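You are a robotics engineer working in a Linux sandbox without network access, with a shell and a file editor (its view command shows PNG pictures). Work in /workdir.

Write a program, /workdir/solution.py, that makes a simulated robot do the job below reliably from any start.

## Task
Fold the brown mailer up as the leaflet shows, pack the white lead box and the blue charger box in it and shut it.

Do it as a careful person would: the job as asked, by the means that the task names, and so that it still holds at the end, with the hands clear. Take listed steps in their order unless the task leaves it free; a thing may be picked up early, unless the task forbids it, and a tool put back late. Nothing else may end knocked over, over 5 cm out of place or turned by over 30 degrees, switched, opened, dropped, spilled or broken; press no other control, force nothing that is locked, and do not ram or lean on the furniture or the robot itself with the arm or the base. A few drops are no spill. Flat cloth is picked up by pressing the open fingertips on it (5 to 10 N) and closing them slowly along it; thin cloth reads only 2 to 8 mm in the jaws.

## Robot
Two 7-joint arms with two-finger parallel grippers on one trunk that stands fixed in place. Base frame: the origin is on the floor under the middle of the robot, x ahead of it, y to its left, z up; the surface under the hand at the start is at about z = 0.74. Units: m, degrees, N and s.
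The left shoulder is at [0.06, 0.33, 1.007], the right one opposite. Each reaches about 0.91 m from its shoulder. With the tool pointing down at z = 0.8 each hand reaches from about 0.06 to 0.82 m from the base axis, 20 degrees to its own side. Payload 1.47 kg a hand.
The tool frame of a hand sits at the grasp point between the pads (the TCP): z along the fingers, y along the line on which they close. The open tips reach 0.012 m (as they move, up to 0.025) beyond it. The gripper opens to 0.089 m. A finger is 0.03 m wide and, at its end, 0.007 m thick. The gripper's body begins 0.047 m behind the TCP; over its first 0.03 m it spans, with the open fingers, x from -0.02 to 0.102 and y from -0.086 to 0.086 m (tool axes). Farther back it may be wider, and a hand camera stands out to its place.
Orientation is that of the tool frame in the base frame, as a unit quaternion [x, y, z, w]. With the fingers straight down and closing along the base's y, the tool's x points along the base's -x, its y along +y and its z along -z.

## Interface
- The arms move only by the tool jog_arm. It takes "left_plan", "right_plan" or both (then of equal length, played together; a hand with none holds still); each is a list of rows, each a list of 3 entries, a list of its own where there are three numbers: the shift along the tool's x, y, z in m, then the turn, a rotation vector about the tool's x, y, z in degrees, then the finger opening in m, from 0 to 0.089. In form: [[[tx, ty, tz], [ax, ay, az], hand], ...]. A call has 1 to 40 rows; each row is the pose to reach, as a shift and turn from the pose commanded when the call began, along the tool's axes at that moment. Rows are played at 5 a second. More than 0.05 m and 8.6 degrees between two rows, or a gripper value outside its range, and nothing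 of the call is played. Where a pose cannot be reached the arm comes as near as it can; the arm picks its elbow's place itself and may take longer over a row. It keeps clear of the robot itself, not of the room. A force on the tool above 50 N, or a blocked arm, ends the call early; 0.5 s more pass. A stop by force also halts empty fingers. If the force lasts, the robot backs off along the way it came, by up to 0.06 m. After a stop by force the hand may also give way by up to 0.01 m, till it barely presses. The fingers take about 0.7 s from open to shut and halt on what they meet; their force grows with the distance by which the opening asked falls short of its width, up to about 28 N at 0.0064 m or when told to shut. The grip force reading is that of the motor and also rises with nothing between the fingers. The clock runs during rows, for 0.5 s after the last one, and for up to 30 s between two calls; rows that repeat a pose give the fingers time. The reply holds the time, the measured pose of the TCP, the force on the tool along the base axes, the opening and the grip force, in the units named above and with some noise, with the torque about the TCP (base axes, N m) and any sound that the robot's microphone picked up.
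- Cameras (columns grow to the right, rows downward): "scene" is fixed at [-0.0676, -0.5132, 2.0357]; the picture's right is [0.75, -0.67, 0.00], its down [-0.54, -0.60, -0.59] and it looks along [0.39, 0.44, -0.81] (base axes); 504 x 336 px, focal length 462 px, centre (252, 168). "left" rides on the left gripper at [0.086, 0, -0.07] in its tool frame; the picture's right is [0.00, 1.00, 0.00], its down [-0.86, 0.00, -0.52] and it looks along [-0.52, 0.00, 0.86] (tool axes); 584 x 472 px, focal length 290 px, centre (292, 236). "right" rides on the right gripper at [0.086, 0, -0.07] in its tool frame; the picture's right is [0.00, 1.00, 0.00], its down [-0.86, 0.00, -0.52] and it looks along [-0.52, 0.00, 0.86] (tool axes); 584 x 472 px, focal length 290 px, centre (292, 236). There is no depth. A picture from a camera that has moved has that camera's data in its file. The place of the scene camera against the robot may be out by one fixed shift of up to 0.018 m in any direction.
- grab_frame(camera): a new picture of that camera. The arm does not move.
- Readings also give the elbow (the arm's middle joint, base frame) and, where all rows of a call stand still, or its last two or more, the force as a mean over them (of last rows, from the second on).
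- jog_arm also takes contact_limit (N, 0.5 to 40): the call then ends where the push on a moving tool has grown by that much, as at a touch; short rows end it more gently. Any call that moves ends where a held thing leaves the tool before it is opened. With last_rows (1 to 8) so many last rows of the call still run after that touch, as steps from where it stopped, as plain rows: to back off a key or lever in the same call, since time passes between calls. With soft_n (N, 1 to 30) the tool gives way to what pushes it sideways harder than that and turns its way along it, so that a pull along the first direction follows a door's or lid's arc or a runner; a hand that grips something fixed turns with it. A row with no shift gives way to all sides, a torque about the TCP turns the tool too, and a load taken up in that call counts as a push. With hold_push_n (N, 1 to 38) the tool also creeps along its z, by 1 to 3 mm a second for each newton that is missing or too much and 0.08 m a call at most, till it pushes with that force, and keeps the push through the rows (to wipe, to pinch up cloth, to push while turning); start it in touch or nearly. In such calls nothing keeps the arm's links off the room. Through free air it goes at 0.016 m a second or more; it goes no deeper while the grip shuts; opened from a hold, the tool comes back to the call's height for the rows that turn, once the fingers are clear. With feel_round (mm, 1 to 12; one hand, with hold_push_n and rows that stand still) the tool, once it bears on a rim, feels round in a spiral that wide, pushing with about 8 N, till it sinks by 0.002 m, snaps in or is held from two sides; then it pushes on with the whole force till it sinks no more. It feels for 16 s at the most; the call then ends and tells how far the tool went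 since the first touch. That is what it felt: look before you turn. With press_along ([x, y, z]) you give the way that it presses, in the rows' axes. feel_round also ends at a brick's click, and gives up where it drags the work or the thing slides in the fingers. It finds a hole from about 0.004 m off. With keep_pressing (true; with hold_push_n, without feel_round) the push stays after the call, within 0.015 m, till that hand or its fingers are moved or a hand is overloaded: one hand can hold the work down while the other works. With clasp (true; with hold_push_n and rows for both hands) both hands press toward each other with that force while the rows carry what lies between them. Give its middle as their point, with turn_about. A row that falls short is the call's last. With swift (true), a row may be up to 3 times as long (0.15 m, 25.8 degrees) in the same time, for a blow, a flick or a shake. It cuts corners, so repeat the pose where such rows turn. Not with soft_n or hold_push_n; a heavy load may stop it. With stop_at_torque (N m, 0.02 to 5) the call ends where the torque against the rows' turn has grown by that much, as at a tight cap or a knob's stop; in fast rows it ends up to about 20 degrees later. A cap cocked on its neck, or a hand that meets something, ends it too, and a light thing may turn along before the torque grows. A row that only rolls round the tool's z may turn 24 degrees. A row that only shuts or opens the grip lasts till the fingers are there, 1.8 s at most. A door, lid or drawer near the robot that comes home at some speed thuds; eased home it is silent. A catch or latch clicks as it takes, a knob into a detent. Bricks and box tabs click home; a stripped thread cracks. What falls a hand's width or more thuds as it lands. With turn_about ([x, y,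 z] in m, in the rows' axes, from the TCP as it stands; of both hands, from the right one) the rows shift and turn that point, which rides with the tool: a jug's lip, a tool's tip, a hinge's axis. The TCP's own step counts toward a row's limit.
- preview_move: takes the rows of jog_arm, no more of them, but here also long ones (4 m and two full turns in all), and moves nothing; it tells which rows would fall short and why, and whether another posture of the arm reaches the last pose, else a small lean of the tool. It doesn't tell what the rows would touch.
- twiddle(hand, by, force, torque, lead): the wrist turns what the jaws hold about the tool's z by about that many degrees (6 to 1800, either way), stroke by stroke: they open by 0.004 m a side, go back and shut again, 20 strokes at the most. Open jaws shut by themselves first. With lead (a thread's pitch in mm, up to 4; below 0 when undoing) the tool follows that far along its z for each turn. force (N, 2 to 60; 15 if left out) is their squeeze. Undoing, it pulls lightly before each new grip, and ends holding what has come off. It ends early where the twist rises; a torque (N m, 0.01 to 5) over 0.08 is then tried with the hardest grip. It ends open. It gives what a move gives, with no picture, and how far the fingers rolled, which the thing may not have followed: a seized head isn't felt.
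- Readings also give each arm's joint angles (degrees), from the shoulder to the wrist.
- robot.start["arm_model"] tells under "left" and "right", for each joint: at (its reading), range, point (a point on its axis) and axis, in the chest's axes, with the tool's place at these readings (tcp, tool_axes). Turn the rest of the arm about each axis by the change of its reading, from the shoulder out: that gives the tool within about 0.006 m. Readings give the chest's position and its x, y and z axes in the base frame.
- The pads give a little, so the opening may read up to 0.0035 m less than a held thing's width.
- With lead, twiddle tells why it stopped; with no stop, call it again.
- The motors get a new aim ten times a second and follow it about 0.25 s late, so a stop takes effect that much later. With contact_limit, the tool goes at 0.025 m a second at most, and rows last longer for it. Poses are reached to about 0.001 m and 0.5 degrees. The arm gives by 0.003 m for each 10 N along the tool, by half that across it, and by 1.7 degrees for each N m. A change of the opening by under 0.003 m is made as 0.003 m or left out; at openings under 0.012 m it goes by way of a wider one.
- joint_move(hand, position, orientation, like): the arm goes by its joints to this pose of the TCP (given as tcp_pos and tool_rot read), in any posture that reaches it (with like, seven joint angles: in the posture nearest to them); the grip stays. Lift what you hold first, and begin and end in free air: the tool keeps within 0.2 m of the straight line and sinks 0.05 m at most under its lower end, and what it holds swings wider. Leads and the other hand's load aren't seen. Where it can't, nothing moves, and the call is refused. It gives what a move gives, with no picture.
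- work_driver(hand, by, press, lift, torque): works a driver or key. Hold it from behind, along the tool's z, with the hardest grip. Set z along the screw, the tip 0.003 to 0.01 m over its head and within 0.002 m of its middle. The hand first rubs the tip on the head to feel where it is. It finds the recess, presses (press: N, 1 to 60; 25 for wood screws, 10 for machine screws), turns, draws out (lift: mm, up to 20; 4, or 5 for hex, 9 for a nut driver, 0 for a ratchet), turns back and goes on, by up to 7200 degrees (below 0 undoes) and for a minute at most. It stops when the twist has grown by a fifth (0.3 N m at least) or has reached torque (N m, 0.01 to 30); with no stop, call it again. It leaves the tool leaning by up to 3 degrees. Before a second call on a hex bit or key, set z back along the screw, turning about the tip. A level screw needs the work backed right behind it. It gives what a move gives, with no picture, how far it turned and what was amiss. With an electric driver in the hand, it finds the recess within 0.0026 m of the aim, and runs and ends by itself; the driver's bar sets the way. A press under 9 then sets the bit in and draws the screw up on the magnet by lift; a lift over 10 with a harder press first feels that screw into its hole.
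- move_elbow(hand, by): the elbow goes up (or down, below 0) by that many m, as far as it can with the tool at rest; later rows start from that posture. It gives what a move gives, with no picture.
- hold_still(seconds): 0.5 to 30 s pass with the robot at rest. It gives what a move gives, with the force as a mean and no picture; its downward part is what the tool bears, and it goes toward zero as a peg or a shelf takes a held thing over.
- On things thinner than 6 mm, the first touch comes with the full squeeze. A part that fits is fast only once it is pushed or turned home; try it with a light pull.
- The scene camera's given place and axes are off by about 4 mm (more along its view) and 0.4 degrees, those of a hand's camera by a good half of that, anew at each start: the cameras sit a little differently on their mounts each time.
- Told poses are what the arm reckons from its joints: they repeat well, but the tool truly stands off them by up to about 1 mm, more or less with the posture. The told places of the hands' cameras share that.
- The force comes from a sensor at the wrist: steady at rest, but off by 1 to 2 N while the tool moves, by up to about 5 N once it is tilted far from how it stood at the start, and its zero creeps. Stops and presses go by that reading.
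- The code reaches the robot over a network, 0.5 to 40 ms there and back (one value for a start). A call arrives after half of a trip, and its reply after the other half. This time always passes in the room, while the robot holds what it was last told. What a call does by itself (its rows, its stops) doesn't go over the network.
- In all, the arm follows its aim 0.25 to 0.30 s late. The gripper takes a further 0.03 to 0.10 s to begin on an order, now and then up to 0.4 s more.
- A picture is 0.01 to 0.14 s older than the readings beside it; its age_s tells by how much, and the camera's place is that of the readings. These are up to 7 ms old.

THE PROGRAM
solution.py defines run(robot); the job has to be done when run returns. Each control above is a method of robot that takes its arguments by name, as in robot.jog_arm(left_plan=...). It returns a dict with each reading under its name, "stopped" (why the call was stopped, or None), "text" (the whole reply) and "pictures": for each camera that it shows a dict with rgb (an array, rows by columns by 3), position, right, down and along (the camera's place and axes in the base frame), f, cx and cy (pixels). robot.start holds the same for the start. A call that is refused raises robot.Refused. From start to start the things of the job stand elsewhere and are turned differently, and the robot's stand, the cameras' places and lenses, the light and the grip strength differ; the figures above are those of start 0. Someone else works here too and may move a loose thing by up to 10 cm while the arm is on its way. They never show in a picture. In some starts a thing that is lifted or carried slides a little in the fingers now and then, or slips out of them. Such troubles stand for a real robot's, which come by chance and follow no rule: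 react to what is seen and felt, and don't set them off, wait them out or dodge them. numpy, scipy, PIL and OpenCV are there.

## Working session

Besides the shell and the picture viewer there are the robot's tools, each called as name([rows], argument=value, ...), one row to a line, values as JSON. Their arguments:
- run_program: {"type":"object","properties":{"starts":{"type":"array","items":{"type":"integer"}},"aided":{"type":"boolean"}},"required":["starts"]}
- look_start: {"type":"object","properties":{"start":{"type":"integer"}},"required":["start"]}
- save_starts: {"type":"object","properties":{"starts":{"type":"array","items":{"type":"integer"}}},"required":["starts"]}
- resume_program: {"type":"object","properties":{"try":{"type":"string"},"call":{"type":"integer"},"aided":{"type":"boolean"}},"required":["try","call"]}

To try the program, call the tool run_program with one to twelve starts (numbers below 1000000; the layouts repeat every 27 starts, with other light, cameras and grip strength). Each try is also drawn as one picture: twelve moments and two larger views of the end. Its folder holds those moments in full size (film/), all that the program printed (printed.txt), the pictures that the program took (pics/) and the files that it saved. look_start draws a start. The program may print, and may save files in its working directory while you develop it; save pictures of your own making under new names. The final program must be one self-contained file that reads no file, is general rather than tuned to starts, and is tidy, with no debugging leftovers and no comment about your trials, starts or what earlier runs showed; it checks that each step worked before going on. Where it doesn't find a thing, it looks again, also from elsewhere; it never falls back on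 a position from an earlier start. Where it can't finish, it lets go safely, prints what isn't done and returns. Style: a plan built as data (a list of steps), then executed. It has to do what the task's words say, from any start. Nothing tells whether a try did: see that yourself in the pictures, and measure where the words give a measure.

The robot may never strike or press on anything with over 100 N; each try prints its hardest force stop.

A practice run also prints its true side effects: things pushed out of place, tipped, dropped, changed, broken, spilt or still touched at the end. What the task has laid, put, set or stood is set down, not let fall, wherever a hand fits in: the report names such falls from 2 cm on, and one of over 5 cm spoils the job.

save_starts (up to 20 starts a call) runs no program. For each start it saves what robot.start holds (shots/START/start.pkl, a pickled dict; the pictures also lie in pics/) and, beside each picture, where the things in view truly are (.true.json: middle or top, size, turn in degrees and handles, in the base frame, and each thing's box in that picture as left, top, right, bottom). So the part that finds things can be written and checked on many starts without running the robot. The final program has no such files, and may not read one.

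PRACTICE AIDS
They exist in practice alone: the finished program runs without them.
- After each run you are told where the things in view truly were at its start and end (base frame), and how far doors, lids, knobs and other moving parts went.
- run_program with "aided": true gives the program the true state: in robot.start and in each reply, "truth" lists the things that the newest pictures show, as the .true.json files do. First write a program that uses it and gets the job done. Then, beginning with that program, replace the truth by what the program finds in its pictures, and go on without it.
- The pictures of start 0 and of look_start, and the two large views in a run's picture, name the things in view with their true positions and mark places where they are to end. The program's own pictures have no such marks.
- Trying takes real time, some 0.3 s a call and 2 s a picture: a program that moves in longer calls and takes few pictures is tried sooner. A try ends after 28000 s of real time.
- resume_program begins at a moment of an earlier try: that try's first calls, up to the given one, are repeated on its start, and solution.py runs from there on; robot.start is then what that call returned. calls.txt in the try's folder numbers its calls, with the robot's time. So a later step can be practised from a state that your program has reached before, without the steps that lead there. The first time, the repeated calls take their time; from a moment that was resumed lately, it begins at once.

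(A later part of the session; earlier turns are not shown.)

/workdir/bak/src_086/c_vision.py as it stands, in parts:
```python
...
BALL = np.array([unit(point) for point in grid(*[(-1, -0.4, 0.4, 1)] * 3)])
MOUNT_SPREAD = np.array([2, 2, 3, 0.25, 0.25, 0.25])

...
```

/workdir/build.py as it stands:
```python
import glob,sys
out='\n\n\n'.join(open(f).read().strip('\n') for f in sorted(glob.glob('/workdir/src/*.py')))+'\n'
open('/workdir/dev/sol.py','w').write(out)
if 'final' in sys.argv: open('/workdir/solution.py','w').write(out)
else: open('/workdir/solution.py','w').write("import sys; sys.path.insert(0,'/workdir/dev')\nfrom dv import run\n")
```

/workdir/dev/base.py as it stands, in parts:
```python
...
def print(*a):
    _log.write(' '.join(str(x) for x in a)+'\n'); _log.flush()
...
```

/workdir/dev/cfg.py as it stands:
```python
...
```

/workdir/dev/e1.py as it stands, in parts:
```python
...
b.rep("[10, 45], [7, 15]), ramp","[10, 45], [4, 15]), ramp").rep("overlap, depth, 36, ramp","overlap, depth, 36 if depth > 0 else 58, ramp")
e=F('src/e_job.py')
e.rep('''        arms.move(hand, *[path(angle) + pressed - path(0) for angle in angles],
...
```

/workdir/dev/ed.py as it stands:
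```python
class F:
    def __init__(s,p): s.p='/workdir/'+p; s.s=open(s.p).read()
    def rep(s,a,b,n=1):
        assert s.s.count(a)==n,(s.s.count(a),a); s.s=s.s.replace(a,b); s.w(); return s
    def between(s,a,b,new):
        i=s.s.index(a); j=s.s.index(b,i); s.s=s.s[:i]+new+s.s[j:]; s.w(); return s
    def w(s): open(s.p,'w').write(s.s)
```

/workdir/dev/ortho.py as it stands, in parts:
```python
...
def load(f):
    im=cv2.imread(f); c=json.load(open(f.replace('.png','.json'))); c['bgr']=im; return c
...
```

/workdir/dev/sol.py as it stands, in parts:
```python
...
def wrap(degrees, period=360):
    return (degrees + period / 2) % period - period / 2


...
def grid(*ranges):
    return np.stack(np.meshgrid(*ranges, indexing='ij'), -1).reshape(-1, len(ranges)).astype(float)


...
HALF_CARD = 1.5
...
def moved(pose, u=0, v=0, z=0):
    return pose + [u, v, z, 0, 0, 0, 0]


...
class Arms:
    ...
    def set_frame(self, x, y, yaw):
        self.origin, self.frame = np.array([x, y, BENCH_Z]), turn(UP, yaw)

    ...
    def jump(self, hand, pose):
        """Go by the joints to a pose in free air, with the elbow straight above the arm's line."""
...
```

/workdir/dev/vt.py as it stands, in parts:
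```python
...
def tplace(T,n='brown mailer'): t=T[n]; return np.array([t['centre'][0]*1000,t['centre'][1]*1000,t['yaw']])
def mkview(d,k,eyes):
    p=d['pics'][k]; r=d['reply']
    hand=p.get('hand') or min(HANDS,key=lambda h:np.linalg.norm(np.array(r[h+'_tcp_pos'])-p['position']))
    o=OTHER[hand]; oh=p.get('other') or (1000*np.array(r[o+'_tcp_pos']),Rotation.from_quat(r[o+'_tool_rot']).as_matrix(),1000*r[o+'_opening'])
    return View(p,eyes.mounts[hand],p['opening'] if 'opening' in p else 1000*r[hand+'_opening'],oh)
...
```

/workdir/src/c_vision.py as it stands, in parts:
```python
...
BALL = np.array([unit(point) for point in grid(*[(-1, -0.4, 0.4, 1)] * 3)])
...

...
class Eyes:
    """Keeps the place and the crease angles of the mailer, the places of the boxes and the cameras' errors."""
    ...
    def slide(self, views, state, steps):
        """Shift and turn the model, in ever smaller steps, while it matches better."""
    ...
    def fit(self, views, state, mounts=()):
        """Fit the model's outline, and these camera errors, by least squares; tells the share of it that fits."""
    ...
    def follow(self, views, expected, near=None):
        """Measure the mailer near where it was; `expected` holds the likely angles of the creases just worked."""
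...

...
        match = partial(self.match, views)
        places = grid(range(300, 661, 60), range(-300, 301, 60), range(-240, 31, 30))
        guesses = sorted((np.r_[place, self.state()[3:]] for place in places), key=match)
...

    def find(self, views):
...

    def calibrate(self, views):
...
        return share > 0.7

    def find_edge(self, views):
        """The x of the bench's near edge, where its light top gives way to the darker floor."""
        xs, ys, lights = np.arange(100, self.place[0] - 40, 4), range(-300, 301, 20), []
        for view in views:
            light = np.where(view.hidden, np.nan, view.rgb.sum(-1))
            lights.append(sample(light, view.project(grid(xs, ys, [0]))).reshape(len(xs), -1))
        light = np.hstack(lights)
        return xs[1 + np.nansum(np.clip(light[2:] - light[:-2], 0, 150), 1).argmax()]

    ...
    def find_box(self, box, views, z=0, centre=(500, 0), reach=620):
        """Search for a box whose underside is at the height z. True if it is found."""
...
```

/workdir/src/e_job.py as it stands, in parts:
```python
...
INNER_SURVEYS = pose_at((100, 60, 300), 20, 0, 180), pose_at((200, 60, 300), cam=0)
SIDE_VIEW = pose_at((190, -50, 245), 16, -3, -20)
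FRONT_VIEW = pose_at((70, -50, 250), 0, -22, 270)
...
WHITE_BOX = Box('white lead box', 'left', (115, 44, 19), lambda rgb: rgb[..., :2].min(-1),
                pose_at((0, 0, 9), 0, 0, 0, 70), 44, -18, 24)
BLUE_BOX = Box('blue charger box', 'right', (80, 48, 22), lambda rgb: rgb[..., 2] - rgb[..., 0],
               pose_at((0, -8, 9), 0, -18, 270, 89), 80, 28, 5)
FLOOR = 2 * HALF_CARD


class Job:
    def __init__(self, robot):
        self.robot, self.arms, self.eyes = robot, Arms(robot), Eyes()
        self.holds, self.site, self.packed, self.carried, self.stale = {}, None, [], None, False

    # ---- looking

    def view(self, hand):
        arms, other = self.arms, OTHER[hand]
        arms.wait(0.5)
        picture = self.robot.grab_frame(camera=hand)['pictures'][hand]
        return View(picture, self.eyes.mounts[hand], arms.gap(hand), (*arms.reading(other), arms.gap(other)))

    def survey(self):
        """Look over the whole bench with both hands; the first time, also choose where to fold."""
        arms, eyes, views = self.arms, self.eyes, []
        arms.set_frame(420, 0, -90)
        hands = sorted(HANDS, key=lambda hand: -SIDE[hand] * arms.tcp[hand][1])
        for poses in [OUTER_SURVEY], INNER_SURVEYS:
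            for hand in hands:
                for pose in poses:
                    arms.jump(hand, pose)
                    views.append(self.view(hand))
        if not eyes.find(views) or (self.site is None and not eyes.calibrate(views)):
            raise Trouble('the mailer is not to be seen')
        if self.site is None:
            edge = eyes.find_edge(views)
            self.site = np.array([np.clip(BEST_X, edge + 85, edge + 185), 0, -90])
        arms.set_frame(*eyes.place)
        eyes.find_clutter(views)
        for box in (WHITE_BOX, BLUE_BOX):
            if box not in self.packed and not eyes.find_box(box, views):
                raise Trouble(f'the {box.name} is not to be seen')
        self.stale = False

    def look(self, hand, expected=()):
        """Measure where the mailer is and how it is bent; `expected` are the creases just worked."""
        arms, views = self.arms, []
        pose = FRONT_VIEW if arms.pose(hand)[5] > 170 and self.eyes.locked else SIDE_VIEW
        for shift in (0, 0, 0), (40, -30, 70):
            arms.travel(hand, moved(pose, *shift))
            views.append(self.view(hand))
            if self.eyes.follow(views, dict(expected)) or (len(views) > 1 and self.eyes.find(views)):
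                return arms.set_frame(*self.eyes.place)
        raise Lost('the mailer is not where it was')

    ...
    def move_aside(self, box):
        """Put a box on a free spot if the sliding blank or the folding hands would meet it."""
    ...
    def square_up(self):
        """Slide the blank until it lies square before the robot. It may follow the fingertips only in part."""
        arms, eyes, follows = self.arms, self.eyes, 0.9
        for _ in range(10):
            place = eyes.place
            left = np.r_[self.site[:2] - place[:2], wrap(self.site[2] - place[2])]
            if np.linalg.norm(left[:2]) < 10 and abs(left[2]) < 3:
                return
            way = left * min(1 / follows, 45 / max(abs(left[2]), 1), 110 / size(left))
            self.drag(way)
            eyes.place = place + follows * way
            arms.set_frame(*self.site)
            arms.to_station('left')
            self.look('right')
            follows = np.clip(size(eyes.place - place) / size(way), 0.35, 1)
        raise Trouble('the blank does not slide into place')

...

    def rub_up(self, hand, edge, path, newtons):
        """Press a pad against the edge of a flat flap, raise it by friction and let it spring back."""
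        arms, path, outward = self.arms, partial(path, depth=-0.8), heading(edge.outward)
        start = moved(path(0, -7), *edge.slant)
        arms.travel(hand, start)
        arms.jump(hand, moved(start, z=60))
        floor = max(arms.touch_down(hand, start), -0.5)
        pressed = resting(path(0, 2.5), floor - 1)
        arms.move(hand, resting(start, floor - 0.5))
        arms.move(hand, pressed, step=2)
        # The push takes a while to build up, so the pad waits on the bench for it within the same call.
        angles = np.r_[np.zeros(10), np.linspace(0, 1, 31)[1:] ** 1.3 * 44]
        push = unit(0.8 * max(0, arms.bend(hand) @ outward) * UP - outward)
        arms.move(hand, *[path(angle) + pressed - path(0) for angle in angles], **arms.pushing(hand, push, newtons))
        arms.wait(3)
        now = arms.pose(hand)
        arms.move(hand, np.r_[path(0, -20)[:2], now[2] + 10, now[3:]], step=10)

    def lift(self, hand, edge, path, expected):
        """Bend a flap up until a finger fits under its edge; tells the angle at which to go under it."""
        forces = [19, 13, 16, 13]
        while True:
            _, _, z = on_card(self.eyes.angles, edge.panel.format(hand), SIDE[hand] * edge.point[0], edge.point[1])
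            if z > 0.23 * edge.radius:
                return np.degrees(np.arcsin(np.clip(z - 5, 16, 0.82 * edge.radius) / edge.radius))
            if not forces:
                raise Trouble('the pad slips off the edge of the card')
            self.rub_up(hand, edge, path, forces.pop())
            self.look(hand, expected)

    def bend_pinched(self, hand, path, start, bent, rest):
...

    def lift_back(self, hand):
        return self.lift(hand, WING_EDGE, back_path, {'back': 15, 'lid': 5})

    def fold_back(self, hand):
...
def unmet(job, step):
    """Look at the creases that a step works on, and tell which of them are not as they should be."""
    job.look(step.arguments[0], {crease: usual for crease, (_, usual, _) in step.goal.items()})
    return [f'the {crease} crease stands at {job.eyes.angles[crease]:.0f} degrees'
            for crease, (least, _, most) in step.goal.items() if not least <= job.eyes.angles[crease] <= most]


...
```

```bash
cd /workdir && grep -c "def search" src/c_vision.py; cat > /tmp/e.py <<'E'
import sys; sys.path.insert(0,'/workdir/dev')
from ed import F
f=F('src/c_vision.py')
f.rep("MOUNT_SPREAD = np.array([2, 2, 3, 0.25, 0.25, 0.25])","MOUNT_SPREAD = np.array([2, 2, 4, 0.25, 0.25, 0.25])")
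f.between("    def find(self, views):","    def find_edge(",'''    def search(self, views):
        """The rough state of the mailer that matches best, from all over the bench."""
        match = partial(self.match, views)
        places = grid(range(300, 661, 60), range(-300, 301, 60), range(-240, 31, 30))
        guesses = sorted((np.r_[place, self.state()[3:]] for place in places), key=match)
        return max((self.slide(views, state, (32, 16, 8)) for state in guesses[-3:]), key=match)

    def find(self, views):
        """Measure the mailer wherever it is. True if it is found."""
        return self.follow(views, {}, self.search(views)[:3])

    def calibrate(self, views):
        """Find the flat blank, and from it how the cameras sit on their mounts. True if all views agree."""
        state, _ = self.fit(views, self.slide(views, self.search(views), (4, 2)))
        state, share = self.fit(views, np.r_[state[:3], self.state()[3:]], list(self.mounts.values()))
        self.place = state[:3]
        return share > 0.7

''')
f=F('src/e_job.py')
f.rep("""SIDE_VIEW =""","""SURVEY_SHIFTS = (0, 0, 0), (40, -50, 20), (60, 40, 0)
SIDE_VIEW =""")
f.rep("""        self.holds, self.site, self.packed, self.carried, self.stale = {}, None, [], None, False
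""","""        self.holds, self.site, self.packed, self.carried, self.stale = {}, None, [], None, False
        self.vain_surveys = 0
""")
f.rep("""        arms.set_frame(420, 0, -90)
        hands = sorted""","""        shift = SURVEY_SHIFTS[self.vain_surveys % len(SURVEY_SHIFTS)]
        self.vain_surveys += 1
        arms.set_frame(420, 0, -90)
        hands = sorted""")
f.rep("""                    arms.jump(hand, pose)
                    views.append(self.view(hand))
        if not eyes.find(views) or (self.site is None and not eyes.calibrate(views)):
""","""                    arms.jump(hand, moved(pose, *shift))
                    views.append(self.view(hand))
        if not (eyes.calibrate(views) if self.site is None else eyes.find(views)):
""")
f.rep("""        self.stale = False

    def look(""","""        self.stale, self.vain_surveys = False, 0

    def look(""")
E
python3 /tmp/e.py && python3 build.py && cat > /tmp/a.py <<'E'
import sys; sys.path.insert(0,'/workdir/dev')
from vt import *
for run in ['087_start13','087_start11','087_start12','087_start81','086_start6','086_start8','086_start9','086_start10','082_start4','082_start5']:
    d=load(f'/workdir/runs/{run}/look001.pkl'); e=Eyes()
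    V=[mkview(d,k,e) for k in range(6)]
    t=time.time(); ok=e.calibrate(V); o=''
    for b in (WHITE_BOX,BLUE_BOX):
        k=e.find_box(b,V); dd=e.boxes[b.name]-tplace(d['T'],b.name); dd[2]=wrap(dd[2],180); o+=f' {k} {dd}'
    print(run,ok,e.place-tplace(d['T']),e.find_edge(V),o,'%.0fs'%(time.time()-t))
E
python3 /tmp/a.py
python3 - <<'E'
import glob,re,collections
S=collections.defaultdict(list); B=collections.defaultdict(list)
for f in glob.glob('/workdir/runs/08[67]*/log.txt'):
    for l in open(f):
        if l.startswith('== step'): s=int(l.split()[2])
        m=re.search(r'follow (\w+) sh([\d.]+)',l)
        if m: S[s].append(float(m[2]))
        m=re.search(r'find_box (\w+) (\w+) +sc(-?\d+)',l)
        if m: B[s,m[2]].append(int(m[3]))
for s in sorted(S): print(s,sorted(S[s])[:5],len(S[s]))
for s in sorted(B): print(s,sorted(B[s])[:6],len(B[s]))
E
```

```text
0
087_start13 left [ 2.3 -3.3  9.2 -0.1 -0.4  0.3  0.   0.3] c530 [ 2.3 -2.9 10.8 -0.1 -0.4  0.3 -0.4  0.3] c530
087_start13 right [ 2.1  2.5 -1.4 -0.1  0.1 -0.1 -0.   0.1] c196 [ 2.1  1.2 -6.3 -0.3  0.1 -0.1  1.2  0.1] c195
087_start11 left [ 1.4 -3.8  1.5 -0.2  0.   0.3  0.   0.1] c498 [ 1.4 -3.5  3.  -0.1  0.   0.3 -0.4  0.1] c498
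087_start11 right [ 2.4  1.5  1.8  0.  -0.1 -0.   0.   0.3] c245 [ 2.4 -1.6 -9.4 -0.4 -0.1 -0.   2.7  0.1] c242
087_start81 left [ 1.4 -1.3  0.6 -0.1  0.   0.2  0.   0.1] c497 [ 1.2 -2.  -3.8 -0.2  0.1  0.2  1.1  0.1] c496
087_start81 right [ 1.3 -3.7  3.2 -0.2 -0.  -0.1  0.   0.4] c266 [  2.3  -6.9 -10.1  -0.7  -0.1  -0.1   3.2   0.2] c255
086_start9 left [ 1.2 -3.8 -3.3  0.1 -0.2 -0.1  0.   0. ] c524 [ 1.3 -2.9  0.3  0.3 -0.2 -0.1 -0.9  0.1] c523
086_start9 right [ 1.8  0.2 -1.1 -0.1 -0.   0.2  0.   0.2] c236 [  2.2  -2.8 -12.   -0.5  -0.1   0.1   2.6   0. ] c233
086_start10 left [ 3.1 -1.2  2.5 -0.3 -0.   0.5  0.   0.4] c249 [ 2.7 -3.  -4.6 -0.5  0.   0.5  1.7  0.4] c248
086_start10 right [-0.2 -1.2  4.9  0.1 -0.2 -0.2  0.  -0. ] c506 [ 0.  -2.8 -4.1 -0.2 -0.3 -0.2  2.2  0. ] c500
082_start5 left [-0.3 -2.6  4.4  0.   0.2 -0.2  0.  -0.1] c598 [  0.5  -5.7 -10.9  -0.4   0.1  -0.2   3.8  -0.1] c586
082_start5 right [ 0.5 -2.   0.4 -0.1  0.3 -0.3  0.   0.2] c233 [ 0.3 -3.7 -6.1 -0.4  0.3 -0.3  1.6  0.2] c232
3 [0.83, 0.84, 0.85, 0.86, 0.87] 15
4 [0.82, 0.86, 0.87, 0.87, 0.88] 24
5 [0.57, 0.72, 0.78, 0.79, 0.8] 21
6 [0.73, 0.77, 0.78, 0.81, 0.83] 14
7 [0.86, 0.91, 0.91, 0.92, 0.94] 7
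8 [0.86, 0.89, 0.89, 0.89, 0.9] 14
9 [0.89, 0.89, 0.91, 0.91, 0.91] 14
10 [0.92, 0.93, 0.93, 0.95, 0.95] 14
11 [0.98, 0.98, 0.99, 0.99, 0.99] 14
12 [0.92, 0.92, 0.94, 0.94, 0.95] 7
13 [0.97, 0.97, 0.97, 0.97, 0.97] 14
14 [0.83, 0.91, 0.92, 0.93, 0.93] 7
15 [0.84, 0.89, 0.89, 0.93, 0.94] 14
16 [0.88, 0.89, 0.94, 0.95, 0.96] 14
17 [0.85, 0.87, 0.91, 0.91, 0.92] 14
18 [0.75, 0.79, 0.87, 0.87, 0.88] 14
19 [0.84, 0.85, 0.9, 0.9, 0.92] 14
20 [0.98, 0.99, 1.0, 1.0, 1.0] 7
21 [0.89, 0.91, 0.91, 0.92, 0.92] 14
(0, 'blue') [34, 47, 50, 57, 58, 67] 7
(0, 'white') [52, 66, 67, 72, 81, 97] 7
(1, 'blue') [69, 73, 76, 78, 91, 95] 15
(2, 'white') [66, 75, 81, 89, 91, 100] 9
(15, 'white') [2, 49, 50, 65, 67, 70] 23
(16, 'white') [45, 48, 49, 50, 51, 52] 14
(17, 'blue') [63, 63, 68, 70, 71, 73] 21Traceback (most recent call last):
  File "/tmp/e.py", line 25, in <module>
    f.rep("""SIDE_VIEW =""","""SURVEY_SHIFTS = (0, 0, 0), (40, -50, 20), (60, 40, 0)
    ~~~~~^^^^^^^^^^^^^^^^^^^^^^^^^^^^^^^^^^^^^^^^^^^^^^^^^^^^^^^^^^^^^^^^^^^^^^^^^^^
    SIDE_VIEW =""")
    ^^^^^^^^^^^^^^^
  File "/workdir/dev/ed.py", line 4, in rep
    assert s.s.count(a)==n,(s.s.count(a),a); s.s=s.s.replace(a,b); s.w(); return s
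           ^^^^^^^^^^^^^^^
AssertionError: (2, 'SIDE_VIEW =')
```

```bash
cd /workdir && python3 - <<'E'
s=open('/tmp/e.py').read()
i=s.index("f=F('src/c_vision.py')"); j=s.index("f=F('src/e_job.py')")
s=s[:i]+s[j:]
s=s.replace('f.rep("""SIDE_VIEW =""","""SURVEY_SHIFTS','f.rep("""\\nSIDE_VIEW =""","""\\nSURVEY_SHIFTS')
exec(s)
E
python3 build.py; cat > /tmp/a.py <<'E'
import sys; sys.path.insert(0,'/workdir/dev')
from vt import *
for run in ['087_start13','087_start11','087_start12','087_start81','086_start6','086_start8','086_start9','086_start10','082_start4','082_start5']:
    d=load(f'/workdir/runs/{run}/look001.pkl'); e=Eyes()
    V=[mkview(d,k,e) for k in range(6)]
    t=time.time(); ok=e.calibrate(V); o=''
    for b in (WHITE_BOX,BLUE_BOX):
        k=e.find_box(b,V); dd=e.boxes[b.name]-tplace(d['T'],b.name); dd[2]=wrap(dd[2],180); o+=f' {k} {dd}'
    print(run,ok,e.place-tplace(d['T']),e.find_edge(V),o,'%.0fs'%(time.time()-t))
E
python3 /tmp/a.py; grep -n 'sh0.5\|sh0.7\| False' runs/08[67]*/log.txt | grep -v start13 | cut -c1-200
```

```text
087_start13 True [ 0.5 -0.8  0.1] 244.0  True [ 0.  -1.6  0. ] True [-0.4  1.1 -1. ] 15s
087_start11 True [-0.1 -0.  -0.5] 244.0  True [-0.3 -0.4  0. ] True [-0.9  1.4  0. ] 13s
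087_start12 True [-0.6 -0.7 -0.1] 296.0  True [-0.2 -1.5  0. ] True [-0.8  1.3 -1. ] 14s
087_start81 True [-0.5  0.9  0.2] 344.0  True [-0.9 -0.1  0. ] True [-1.   1.6  1. ] 14s
086_start6 True [ 0.6 -0.5  0.5] 248.0  True [1.2 0.4 0. ] True [-0.4  0.9  0. ] 14s
086_start8 True [-0.5 -0.1 -0.6] 344.0  True [-0.7  0.   0. ] True [-1.   1.2  0. ] 13s
086_start9 True [-0.4 -0.1  0.3] 296.0  True [-0.2  0.2  0. ] True [-0.5  1.4  0. ] 13s
086_start10 True [ 0.6 -0.2  0.2] 296.0  True [ 0.4 -1.   0. ] True [0.1 1.  1. ] 13s
082_start4 True [-0.4  0.7 -0.1] 296.0  True [-1.   0.5  0. ] True [-1.1  2.2  0. ] 13s
082_start5 True [-1.1 -0.3  0.3] 204.0  True [-1.4 -0.9  0. ] True [-2.6  1.3  0. ] 13s
runs/086_start10/log.txt:389:   >35 find_box False white sc2
runs/086_start6/log.txt:142:   >16 follow True sh0.79 err[-0.1 -0.8 -0.1] back=15/7 lid=8/20
runs/086_start6/log.txt:157:   >17 follow True sh0.73 err[-0.2 -0.6  0.1] lid=8/20
runs/086_start8/log.txt:8:   >1 find True sh0.76 err[-0.4 -0.5 -0.5] 
runs/086_start8/log.txt:145:   >15 follow True sh0.72 err[ 0.3 -1.4  0.3] 
runs/086_start9/log.txt:446:   >48 follow True sh0.79 err[-1.1  0.8  0.1] 
runs/086_start9/log.txt:455:   >49 follow True sh0.75 err[-1.   1.  -0.1] wingR=90/88
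runs/087_start11/log.txt:8:   >1 find True sh0.73 err[ 0.1  1.  -0.6] 
runs/087_start11/log.txt:129:   >15 follow True sh0.78 err[ 0.3 -1.1 -0.5] back=15/8 lid=8/18
runs/087_start11/log.txt:143:   >16 follow True sh0.77 err[-0.1 -1.1 -0.1] lid=8/18
runs/087_start12/log.txt:157:   >17 follow True sh0.78 err[ 0.2 -0.2 -0.3] lid=8/20
runs/087_start81/log.txt:8:   >1 find True sh0.72 err[1.  1.6 0.2] 
runs/087_start81/log.txt:119:   >13 follow True sh0.57 err[-0.6 -0.7  0.5] 
```

```bash
cd /workdir && sed -n 383,425p runs/086_start10/log.txt | grep -v ' join ' | sed 's/ j\[[^]]*\]//; s/\. / /g; s/\.\]/]/g; s/  */ /g' | cut -c1-140; echo; sed -n 100,135p runs/087_start81/log.txt | grep -v ' join ' | sed 's/ j\[[^]]*\]//; s/\. / /g; s/\.\]/]/g; s/  */ /g' | cut -c1-150
```

```text
387 t893 l[328.1 32.9 119.2] F[-1 1 -1] o70 
388 t894 l[326.3 32.5 119 ] F[-1 0 -1] o70 
 >34 find_box True white sc106 [475 325 0] err[1 1 0]
391 t896 l[327.2 33 53.9] F[-0 0 -1] o70 whit[475 333 1 10 0] 
392 t897 l[327.8 32.8 54.1] F[-1 -0 -1] o70 whit[486 411 4 9 0] 
 >35 find_box False white sc2
395 t901 l[328.9 108.3 229.1] F[-1 -0 -1] o70 
396 t902 l[328.8 108.1 229.1] F[-1 -0 -1] o70 
 >36 find_box True white sc77 [487.8 410.9 4 ] err[ 1.8 -0.1 0 ]
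399 t905 l[412.9 44.5 54.7] F[-1 -0 -1] o70 
400 t906 l[413.2 44.4 53.9] F[-1 0 -1] o70 
 >37 find_box True white sc103 [487.7 412.3 4 ] err[1.7 1.3 0 ]
403 t909 l[414.6 58.1 33.1] F[-1 0 -1] o70 
404 t910 l[415.1 57.8 9.6] F[-0 0 -1] o70 
405 t912 l[415.4 57.7 9 ] F[-0 0 -2] o44/9N whit[486 413 4 12 0] 
406 t913 l[415.3 58.5 24.5] F[-1 1 -1] o44/9N whit[487 413 4 27 0] 
407 t920 l[ -1.5 -16 93.7] F[-0 0 -2] o44/9N whit[412 -5 90 97 0] 
408 t923 l[ -0.8 -15.3 33.9] F[-1 -0 -2] o44/9N whit[413 -4 90 37 0] 
409 t925 l[ -0.6 -15.1 21.6] F[-1 0 -1] o44/9N whit[413 -4 90 24 0] 
410 t926 l[ -0.4 -15.1 21.3] F[-1 0 -1] o49 whit[413 -4 90 12 0] 
411 t927 l[ -0.3 -16.1 51.5] F[-0 0 -1] o49 
412 t928 l[ -0.2 -15.6 121.5] F[-1 0 -1] o49 
413 t931 l[289 1 168.6] F[-1 0 -2] o0/18N 
414 t935 r[ 0.6 -24.3 169.3] F[-0 0 -0] o0/18N 
 >38 follow True sh0.96 err[0.9 0.2 0.1] 
 >39 find_box True white sc72 [413.2 -3.7 90 ] err[0.2 0.3 0 ]
## 15 pack the white lead box @377 t936 [428 -3 -90] 
== step 16 make room behind it from call 416
417 t938 r[ -0.5 -25.1 170.4] F[-0 0 0] o0/19N 
 >40 follow True sh0.97 err[0.8 0.2 0.1] 
 >41 find_box True white sc71 [413.1 -3.7 90 ] err[0.1 0.3 0 ]
420 t943 r[ 1 33.1 64.6] F[-1 0 0] o0/18N 
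421 t946 r[ 0.8 33.3 13.4] F[-1 0 0] o0/19N 
422 t948 r[ 1.1 16.1 13 ] F[-1 1 1] o0/19N whit[402 -4 90 12 0] 
423 t950 r[ 1.5 19.5 102.9] F[-1 0 0] o0/19N 
424 t951 r[ -1.1 -25.5 169.7] F[-0 0 -0] o0/19N 
 >42 follow True sh0.97 err[0.6 0.2 0.1] 
 >43 find_box True white sc48 [402.4 -3.9 90 ] err[0.4 0.1 0 ]
## 16 make room behind it @416 t952 [428 -3 -90] 
== step 17 pack the blue charger box from call 426
427 t956 r[290.4 -1 171.8] F[-1 -0 -0] o0/19N 
428 t959 r[ 70.8 -50.3 249.3] F[-1 0 0] o0/18N 

105 t220 |lF[-0 -3 23] r[ 98.8 199.7 13.6] F[-0 -0 0] o66 
106 t222 |lF[-0 -2 23] r[ 99.8 200.4 4.3] F[-0 -1 0] o66 STOP 
107 t223 |lF[-0 -2 23] r[ 99.4 200.5 4.2] F[ 1 -0 1] o66 
108 t225 |lF[-0 -3 23] r[ 98.6 192.2 4.2] F[-1 4 0] o66 
109 t232 r[ 96.9 144.3 99.4] F[-0 -0 0] o66 lid=8 AT[436 6 -89 0] STOP ['stopped in row 36 (left hand): the force on the tool passed its limit at 50 N
## 5 lift the back wall @88 t232 [436 6 -89] lid=8
## !! Could not lift the back wall: a hand met something hard
110 t234 r[ 97.3 144.5 99.9] F[-0 0 0] o80 
111 t234 r[ 97.4 144.2 110.3] F[-0 -0 -0] o80 
112 t237 |lF[ 0 -0 2] r[290.3 0.5 169.5] F[-0 -0 0] o0/23N 
113 t239 l[ 39.8 -3.1 118.8] F[ 0 -0 -0] o0/23N 
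114 t242 l[288.1 0.6 170.5] F[0 1 0] o0/23N 
== step 5 lift the back wall from call 114
115 t245 l[ 41.5 -4.6 109.6] F[-0 0 0] o0/22N 
116 t246 l[39 -4.7 60.1] F[-0 0 0] o0/22N 
117 t248 l[41.1 -4.2 14.8] F[-0 0 0] o0/23N 
118 t250 l[39.6 -6.1 8.1] F[-0 0 0] o0/22N STOP 
119 t252 l[39.3 -5.6 7.7] F[-1 -4 24] o0/22N 
120 t254 |lF[-1 -4 24] r[189.5 -50.6 244.5] F[ 0 -0 -0] o0/23N 
 >13 follow True sh0.57 err[-0.6 -0.7 0.5] 
123 t259 |lF[-1 -5 25] r[ 99.3 200.4 110.6] F[ 0 0 -0] o66 
125 t260 |lF[-1 -4 24] r[ 98.4 200 59 ] F[0 0 0] o66 
126 t263 |lF[-1 -4 24] r[ 99.3 199.5 14 ] F[-1 -0 0] o66 
127 t265 |lF[-1 -4 24] r[ 99.1 200.1 4.4] F[-0 -0 0] o66 STOP 
128 t266 |lF[-1 -4 24] r[ 99.2 200.6 4.3] F[-1 -0 2] o66 
129 t267 |lF[-1 -4 24] r[ 99.7 191.2 4.2] F[0 1 2] o66 
130 t276 |lF[ 0 -5 23] r[ 93.7 108.3 128.1] F[ 0 2 -1] o67 back=30 lid=41 wingR=7 AT[434 7 -90 0] 
131 t279 hold |lF[ 0 -6 24] 
132 t282 |lF[ 0 -6 24] r[ 98.8 213.1 137.5] F[-0 -0 0] o66 back=8 lid=15 wingR=1 
133 t285 |lF[ 0 -5 24] r[191.6 -50.4 244.3] F[-0 0 0] o0/23N 
 >14 follow True sh0.84 err[-0.5 -1.3 0.1] back=15/8 lid=5/15
## 5 lift the back wall @114 t286 [434 7 -90] back=8 lid=15
== step 6 raise the back wall from call 135
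136 t289 l[ 35.5 2.6 107.3] F[0 0 0] o0/22N AT[436 6 -90 9] 
137 t292 l[288.5 0.5 169 ] F[-0 0 0] o0/23N 
```

```bash
cd /workdir && cat > /tmp/e.py <<'E'
import sys; sys.path.insert(0,'/workdir/dev')
from ed import F
f=F('src/e_job.py')
f.rep("        self.vain_surveys = 0\n","        self.worked, self.vain_surveys = {}, 0\n")
f.rep('''    def look(self, hand, expected=()):
        """Measure where the mailer is and how it is bent; `expected` are the creases just worked."""''','''    def look(self, hand):
        """Measure where the mailer is, and the creases worked since the last look."""''')
f.rep("""            if self.eyes.follow(views, dict(expected)) or (len(views) > 1 and self.eyes.find(views)):
""","""            if self.eyes.follow(views, self.worked) or (len(views) > 1 and self.eyes.find(views)):
                self.worked = {}
""")
f.rep("def rub_up(self, hand, edge, path, newtons):","def rub_up(self, hand, edge, path, newtons, up_to):")
f.rep("** 1.3 * 44]","** 1.3 * up_to]")
f.rep("    def lift(self, hand, edge, path, expected):","    def lift(self, hand, edge, path, expected, first=44):")
f.rep("        forces = [19, 13, 16, 13]\n","        rubs = [(13, first), (14, 44), (13, 44), (19, 44)]\n")
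f.rep("            if not forces:","            if not rubs:")
f.rep("""            self.rub_up(hand, edge, path, forces.pop())
            self.look(hand, expected)
""","""            self.worked = expected
            self.rub_up(hand, edge, path, *rubs.pop(0))
            self.look(hand)
""")
f.rep("{'back': 15, 'lid': 5})","{'back': 8, 'lid': 15}, first=29)")
f.rep("""    job.look(step.arguments[0], {crease: usual for crease, (_, usual, _) in step.goal.items()})
""","""    job.worked = {**job.worked, **{crease: usual for crease, (_, usual, _) in step.goal.items()}}
    job.look(step.arguments[0])
""")
E
python3 /tmp/e.py && python3 build.py && echo "RESUME='/workdir/runs/087_start81/st05.pkl'; FROM=5; UNTIL=6; TRIES=2; DUMP=True; PRINT=False; TOL=1.5" > dev/cfg.py; grep '^== step [56] ' runs/08[67]*/log.txt
```

```text
runs/086_start10/log.txt:== step 5 lift the back wall from call 123
runs/086_start10/log.txt:== step 6 raise the back wall from call 162
runs/086_start6/log.txt:== step 5 lift the back wall from call 112
runs/086_start6/log.txt:== step 6 raise the back wall from call 151
runs/086_start8/log.txt:== step 5 lift the back wall from call 116
runs/086_start8/log.txt:== step 5 lift the back wall from call 142
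runs/086_start8/log.txt:== step 6 raise the back wall from call 163
runs/086_start9/log.txt:== step 5 lift the back wall from call 122
runs/086_start9/log.txt:== step 6 raise the back wall from call 161
runs/087_start11/log.txt:== step 5 lift the back wall from call 98
runs/087_start11/log.txt:== step 6 raise the back wall from call 137
runs/087_start12/log.txt:== step 5 lift the back wall from call 112
runs/087_start12/log.txt:== step 6 raise the back wall from call 151
runs/087_start81/log.txt:== step 5 lift the back wall from call 88
runs/087_start81/log.txt:== step 5 lift the back wall from call 114
runs/087_start81/log.txt:== step 6 raise the back wall from call 135
```

resume_program(try="087_start81", call=88, aided=true)

```text
start 81: the program ran to its end; ended at 282 s after 42 calls; force stops 0; side effects: none; picture: runs/088_start81/film.png
truly, at the start (base frame, m): brown mailer middle [0.494, 0.072, 0.741], turned -79.0 degrees; white lead box middle [0.563, 0.469, 0.749], turned 119.0 degrees; brown mailer inside top [0.498, 0.073, 0.743], turned -79.0 degrees; blue charger box middle [0.595, -0.254, 0.751], turned 138.0 degrees; brown mailer right front ear middle [0.429, -0.064, 0.741], turned to -0.0 degrees (shut 90.0, open 0.0); brown mailer right wall top middle [0.526, -0.092, 0.741], turned to 0.0 degrees (shut 90.0, open 0.0); brown mailer right outer wall middle [0.519, -0.057, 0.741], turned to -0.0 degrees (shut 90.0, open 0.0); brown mailer right inner wall middle [0.533, -0.126, 0.741], turned to 0.0 degrees (shut 90.0, open 0.0); brown mailer front wall middle [0.404, 0.054, 0.741], turned to 0.0 degrees (shut 90.0, open 0.0); brown mailer right back ear middle [0.606, -0.03, 0.741], turned to 0.0 degrees (shut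 90.0, open 0.0); brown mailer left inner wall middle [0.455, 0.27, 0.741], turned to 0.0 degrees (shut 90.0, open 0.0); brown mailer left wall top middle [0.461, 0.236, 0.741], turned to 0.0 degrees (shut 90.0, open 0.0); brown mailer back wall middle [0.584, 0.09, 0.741], turned to -0.0 degrees (shut 90.0, open 0.0); brown mailer left back ear middle [0.559, 0.208, 0.741], turned to 0.0 degrees (shut 90.0, open 0.0); brown mailer left outer wall middle [0.468, 0.2, 0.741], turned to -0.0 degrees (shut 90.0, open 0.0); brown mailer right lid wing middle [0.694, -0.002, 0.741], turned to 0.0 degrees (shut 90.0, open 0.0)
truly, at the end (base frame, m): brown mailer middle [0.437, 0.004, 0.751], turned -90.0 degrees; white lead box middle [0.563, 0.469, 0.749], turned 119.0 degrees; brown mailer inside top [0.441, 0.004, 0.751], turned -90.0 degrees; blue charger box middle [0.479, -0.34, 0.751], turned 180.0 degrees; brown mailer left inner wall middle [0.436, 0.207, 0.751], turned to -0.0 degrees (shut 90.0, open 0.0); brown mailer right inner wall middle [0.438, -0.198, 0.751], turned to 0.0 degrees (shut 90.0, open 0.0); brown mailer left wall top middle [0.436, 0.171, 0.751], turned to 0.1 degrees (shut 90.0, open 0.0); brown mailer right wall top middle [0.438, -0.162, 0.751], turned to 0.1 degrees (shut 90.0, open 0.0); brown mailer left front ear middle [0.376, 0.125, 0.791], turned to -1.2 degrees (shut 90.0, open 0.0); brown mailer right front ear middle [0.377, -0.117, 0.791], turned to -1.2 degrees (shut 90.0, open 0.0); brown mailer left outer wall middle [0.436, 0.135, 0.751], turned to 0.0 degrees (shut 90.0, open 0.0); brown mailer right outer wall middle [0.438, -0.127, 0.751], turned to 0.0 degrees (shut 90.0, open 0.0); brown mailer left back ear middle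 [0.526, 0.126, 0.742], turned to 0.1 degrees (shut 90.0, open 0.0); brown mailer right back ear middle [0.527, -0.116, 0.742], turned to 0.0 degrees (shut 90.0, open 0.0); brown mailer left lid wing middle [0.615, 0.117, 0.758], turned to -0.0 degrees (shut 90.0, open 0.0); brown mailer right lid wing middle [0.616, -0.106, 0.759], turned to 1.2 degrees (shut 90.0, open 0.0)
truly, parts that move: brown mailer right front ear turns from 90 (shut) to 0 (open) degrees: -0 at the start, -2.3 to -0 on the way, -1.2 at the end; brown mailer right wall top turns from 90 (shut) to 0 (open) degrees: 0 at the start, 0 to 0.1 on the way, 0.1 at the end; brown mailer right outer wall turns from 90 (shut) to 0 (open) degrees: -0 at the start, -0 to -0 on the way, 0 at the end; brown mailer right inner wall turns from 90 (shut) to 0 (open) degrees: 0 at the start, 0 to 0 on the way, 0 at the end; brown mailer front wall turns from 90 (shut) to 0 (open) degrees: 0 at the start, 0 to 135.6 on the way, 78.1 at the end; brown mailer right back ear turns from 90 (shut) to 0 (open) degrees: 0 at the start, 0 to 0 on the way, 0 at the end; brown mailer left inner wall turns from 90 (shut) to 0 (open) degrees: 0 at the start, 0 to 0 on the way, -0 at the end; brown mailer left wall top turns from 90 (shut) to 0 (open) degrees: 0 at the start, 0 to 0.1 on the way, 0.1 at the end
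The mailer is packed and shut.
```

```bash
cd /workdir && cat > dev/H <<'E'
#!/bin/bash
# compact log of the last run, with the other hand's force
grep -v ' join \|[lr]\[2\(8[89]\|9[01]\)\.' $(ls -d /workdir/runs/*/ | sort -V | tail -1)/log.txt | sed 's/ j\[[^]]*\]//; s/\. / /g; s/\.\]/]/g; s/  */ /g' | cut -c1-${1:-130}
E
chmod +x dev/H; dev/H | tail -n +8
```

```text
99 t209 |lF[ 1 -3 24] r[190.7 -49.7 244.5] F[-0 -0 -0] o0/21N 
 >1 follow True sh0.90 err[ 0.2 -1.2 -0 ] 
102 t214 |lF[ 1 -3 24] r[ 98.1 199.7 111.8] F[-0 -0 -0] o66 
104 t217 |lF[ 1 -3 24] r[ 99.6 200.4 58.3] F[-0 -0 -0] o66 
105 t219 |lF[ 1 -3 24] r[ 99.5 200.3 14.1] F[-1 -0 0] o66 
106 t221 |lF[ 1 -3 24] r[ 99.3 199.8 4.1] F[-0 -0 -0] o66 STOP 
107 t222 |lF[ 1 -2 24] r[ 99.2 201 4.3] F[ 0 -1 2] o66 
108 t224 |lF[ 1 -3 24] r[ 98.7 192.4 4.3] F[-0 3 1] o66 
109 t232 |lF[ 3 -5 22] r[102.6 154.5 89.4] F[6 5 2] o67/4N back=12 lid=30 wingR=4 AT[436 6 -89 0] 
110 t236 hold |lF[ 3 -6 23] |rF[7 5 2] back=10 lid=33 
111 t238 |lF[ 3 -5 23] r[ 90.8 208.1 96.3] F[-0 -0 0] o66 back=-0 lid=9 wingR=1 
112 t241 |lF[ 3 -5 23] r[189.4 -48.6 245.3] F[ 0 -0 0] o0/22N 
 >2 follow True sh0.85 err[ 0.1 -1.5 0.5] back=-4/-0 lid=15/9
115 t245 |lF[ 3 -5 23] r[ 99 199.2 109.1] F[-0 -0 -0] o66 
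117 t247 |lF[ 4 -5 23] r[ 99.2 200 58.6] F[-0 -0 0] o66 
118 t249 |lF[ 4 -5 23] r[ 99.5 199.7 14 ] F[-0 -0 -0] o66 
119 t252 |lF[ 4 -5 23] r[ 99.2 200 4.8] F[ 0 -0 0] o66 lid=6 STOP 
120 t253 |lF[ 4 -5 23] r[100.1 200.2 4.5] F[-1 -0 1] o66 
121 t254 |lF[ 4 -5 22] r[ 99.8 191.8 4 ] F[-0 2 3] o67 
122 t263 |lF[ 4 -7 23] r[ 93.2 104.1 127.8] F[ 2 2 -1] o67 back=29 lid=45 wingR=8 AT[434 6 -90 0] 
123 t267 hold |lF[ 4 -7 24] 
124 t269 |lF[ 4 -6 24] r[ 99.2 213.3 138.1] F[-0 -0 0] o66 back=7 lid=17 wingR=1 
125 t273 |lF[ 4 -7 24] r[190.2 -49.6 245.3] F[ 0 -0 0] o0/23N 
 >3 follow True sh0.91 err[ 0.3 -1.2 0.4] back=9/7 lid=15/17
## 5 lift the back wall @88 t274 [434 6 -90] back=7 lid=17
128 t277 l[ 38.3 2.6 108.6] F[-0 0 0] o0/22N AT[437 4 -90 9] 
## !! The mailer is packed and shut.
```

```bash
cd /workdir && cat > /tmp/e.py <<'E'
import sys; sys.path.insert(0,'/workdir/dev')
from ed import F
f=F('src/e_job.py')
f.rep('''    def lift_back(self, hand):
''','''    def lift_back(self, hand):
        """The first rub only kinks the lid, which lets the pad take the wing's edge higher up for the second."""
''')
f.rep('''            way = left * min(''','''            for box in BOXES:
                self.move_aside(box)
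            way = left * min(''')
f.rep("for box in (WHITE_BOX, BLUE_BOX):","for box in BOXES:")
f.rep("FLOOR = 2 * HALF_CARD\n","BOXES = WHITE_BOX, BLUE_BOX\nFLOOR = 2 * HALF_CARD\n")
E
python3 /tmp/e.py && python3 build.py && echo "RESUME=None; FROM=0; UNTIL=0; TRIES=4; DUMP=True; PRINT=False; TOL=2.9" > dev/cfg.py
```

```text
(no output)
```

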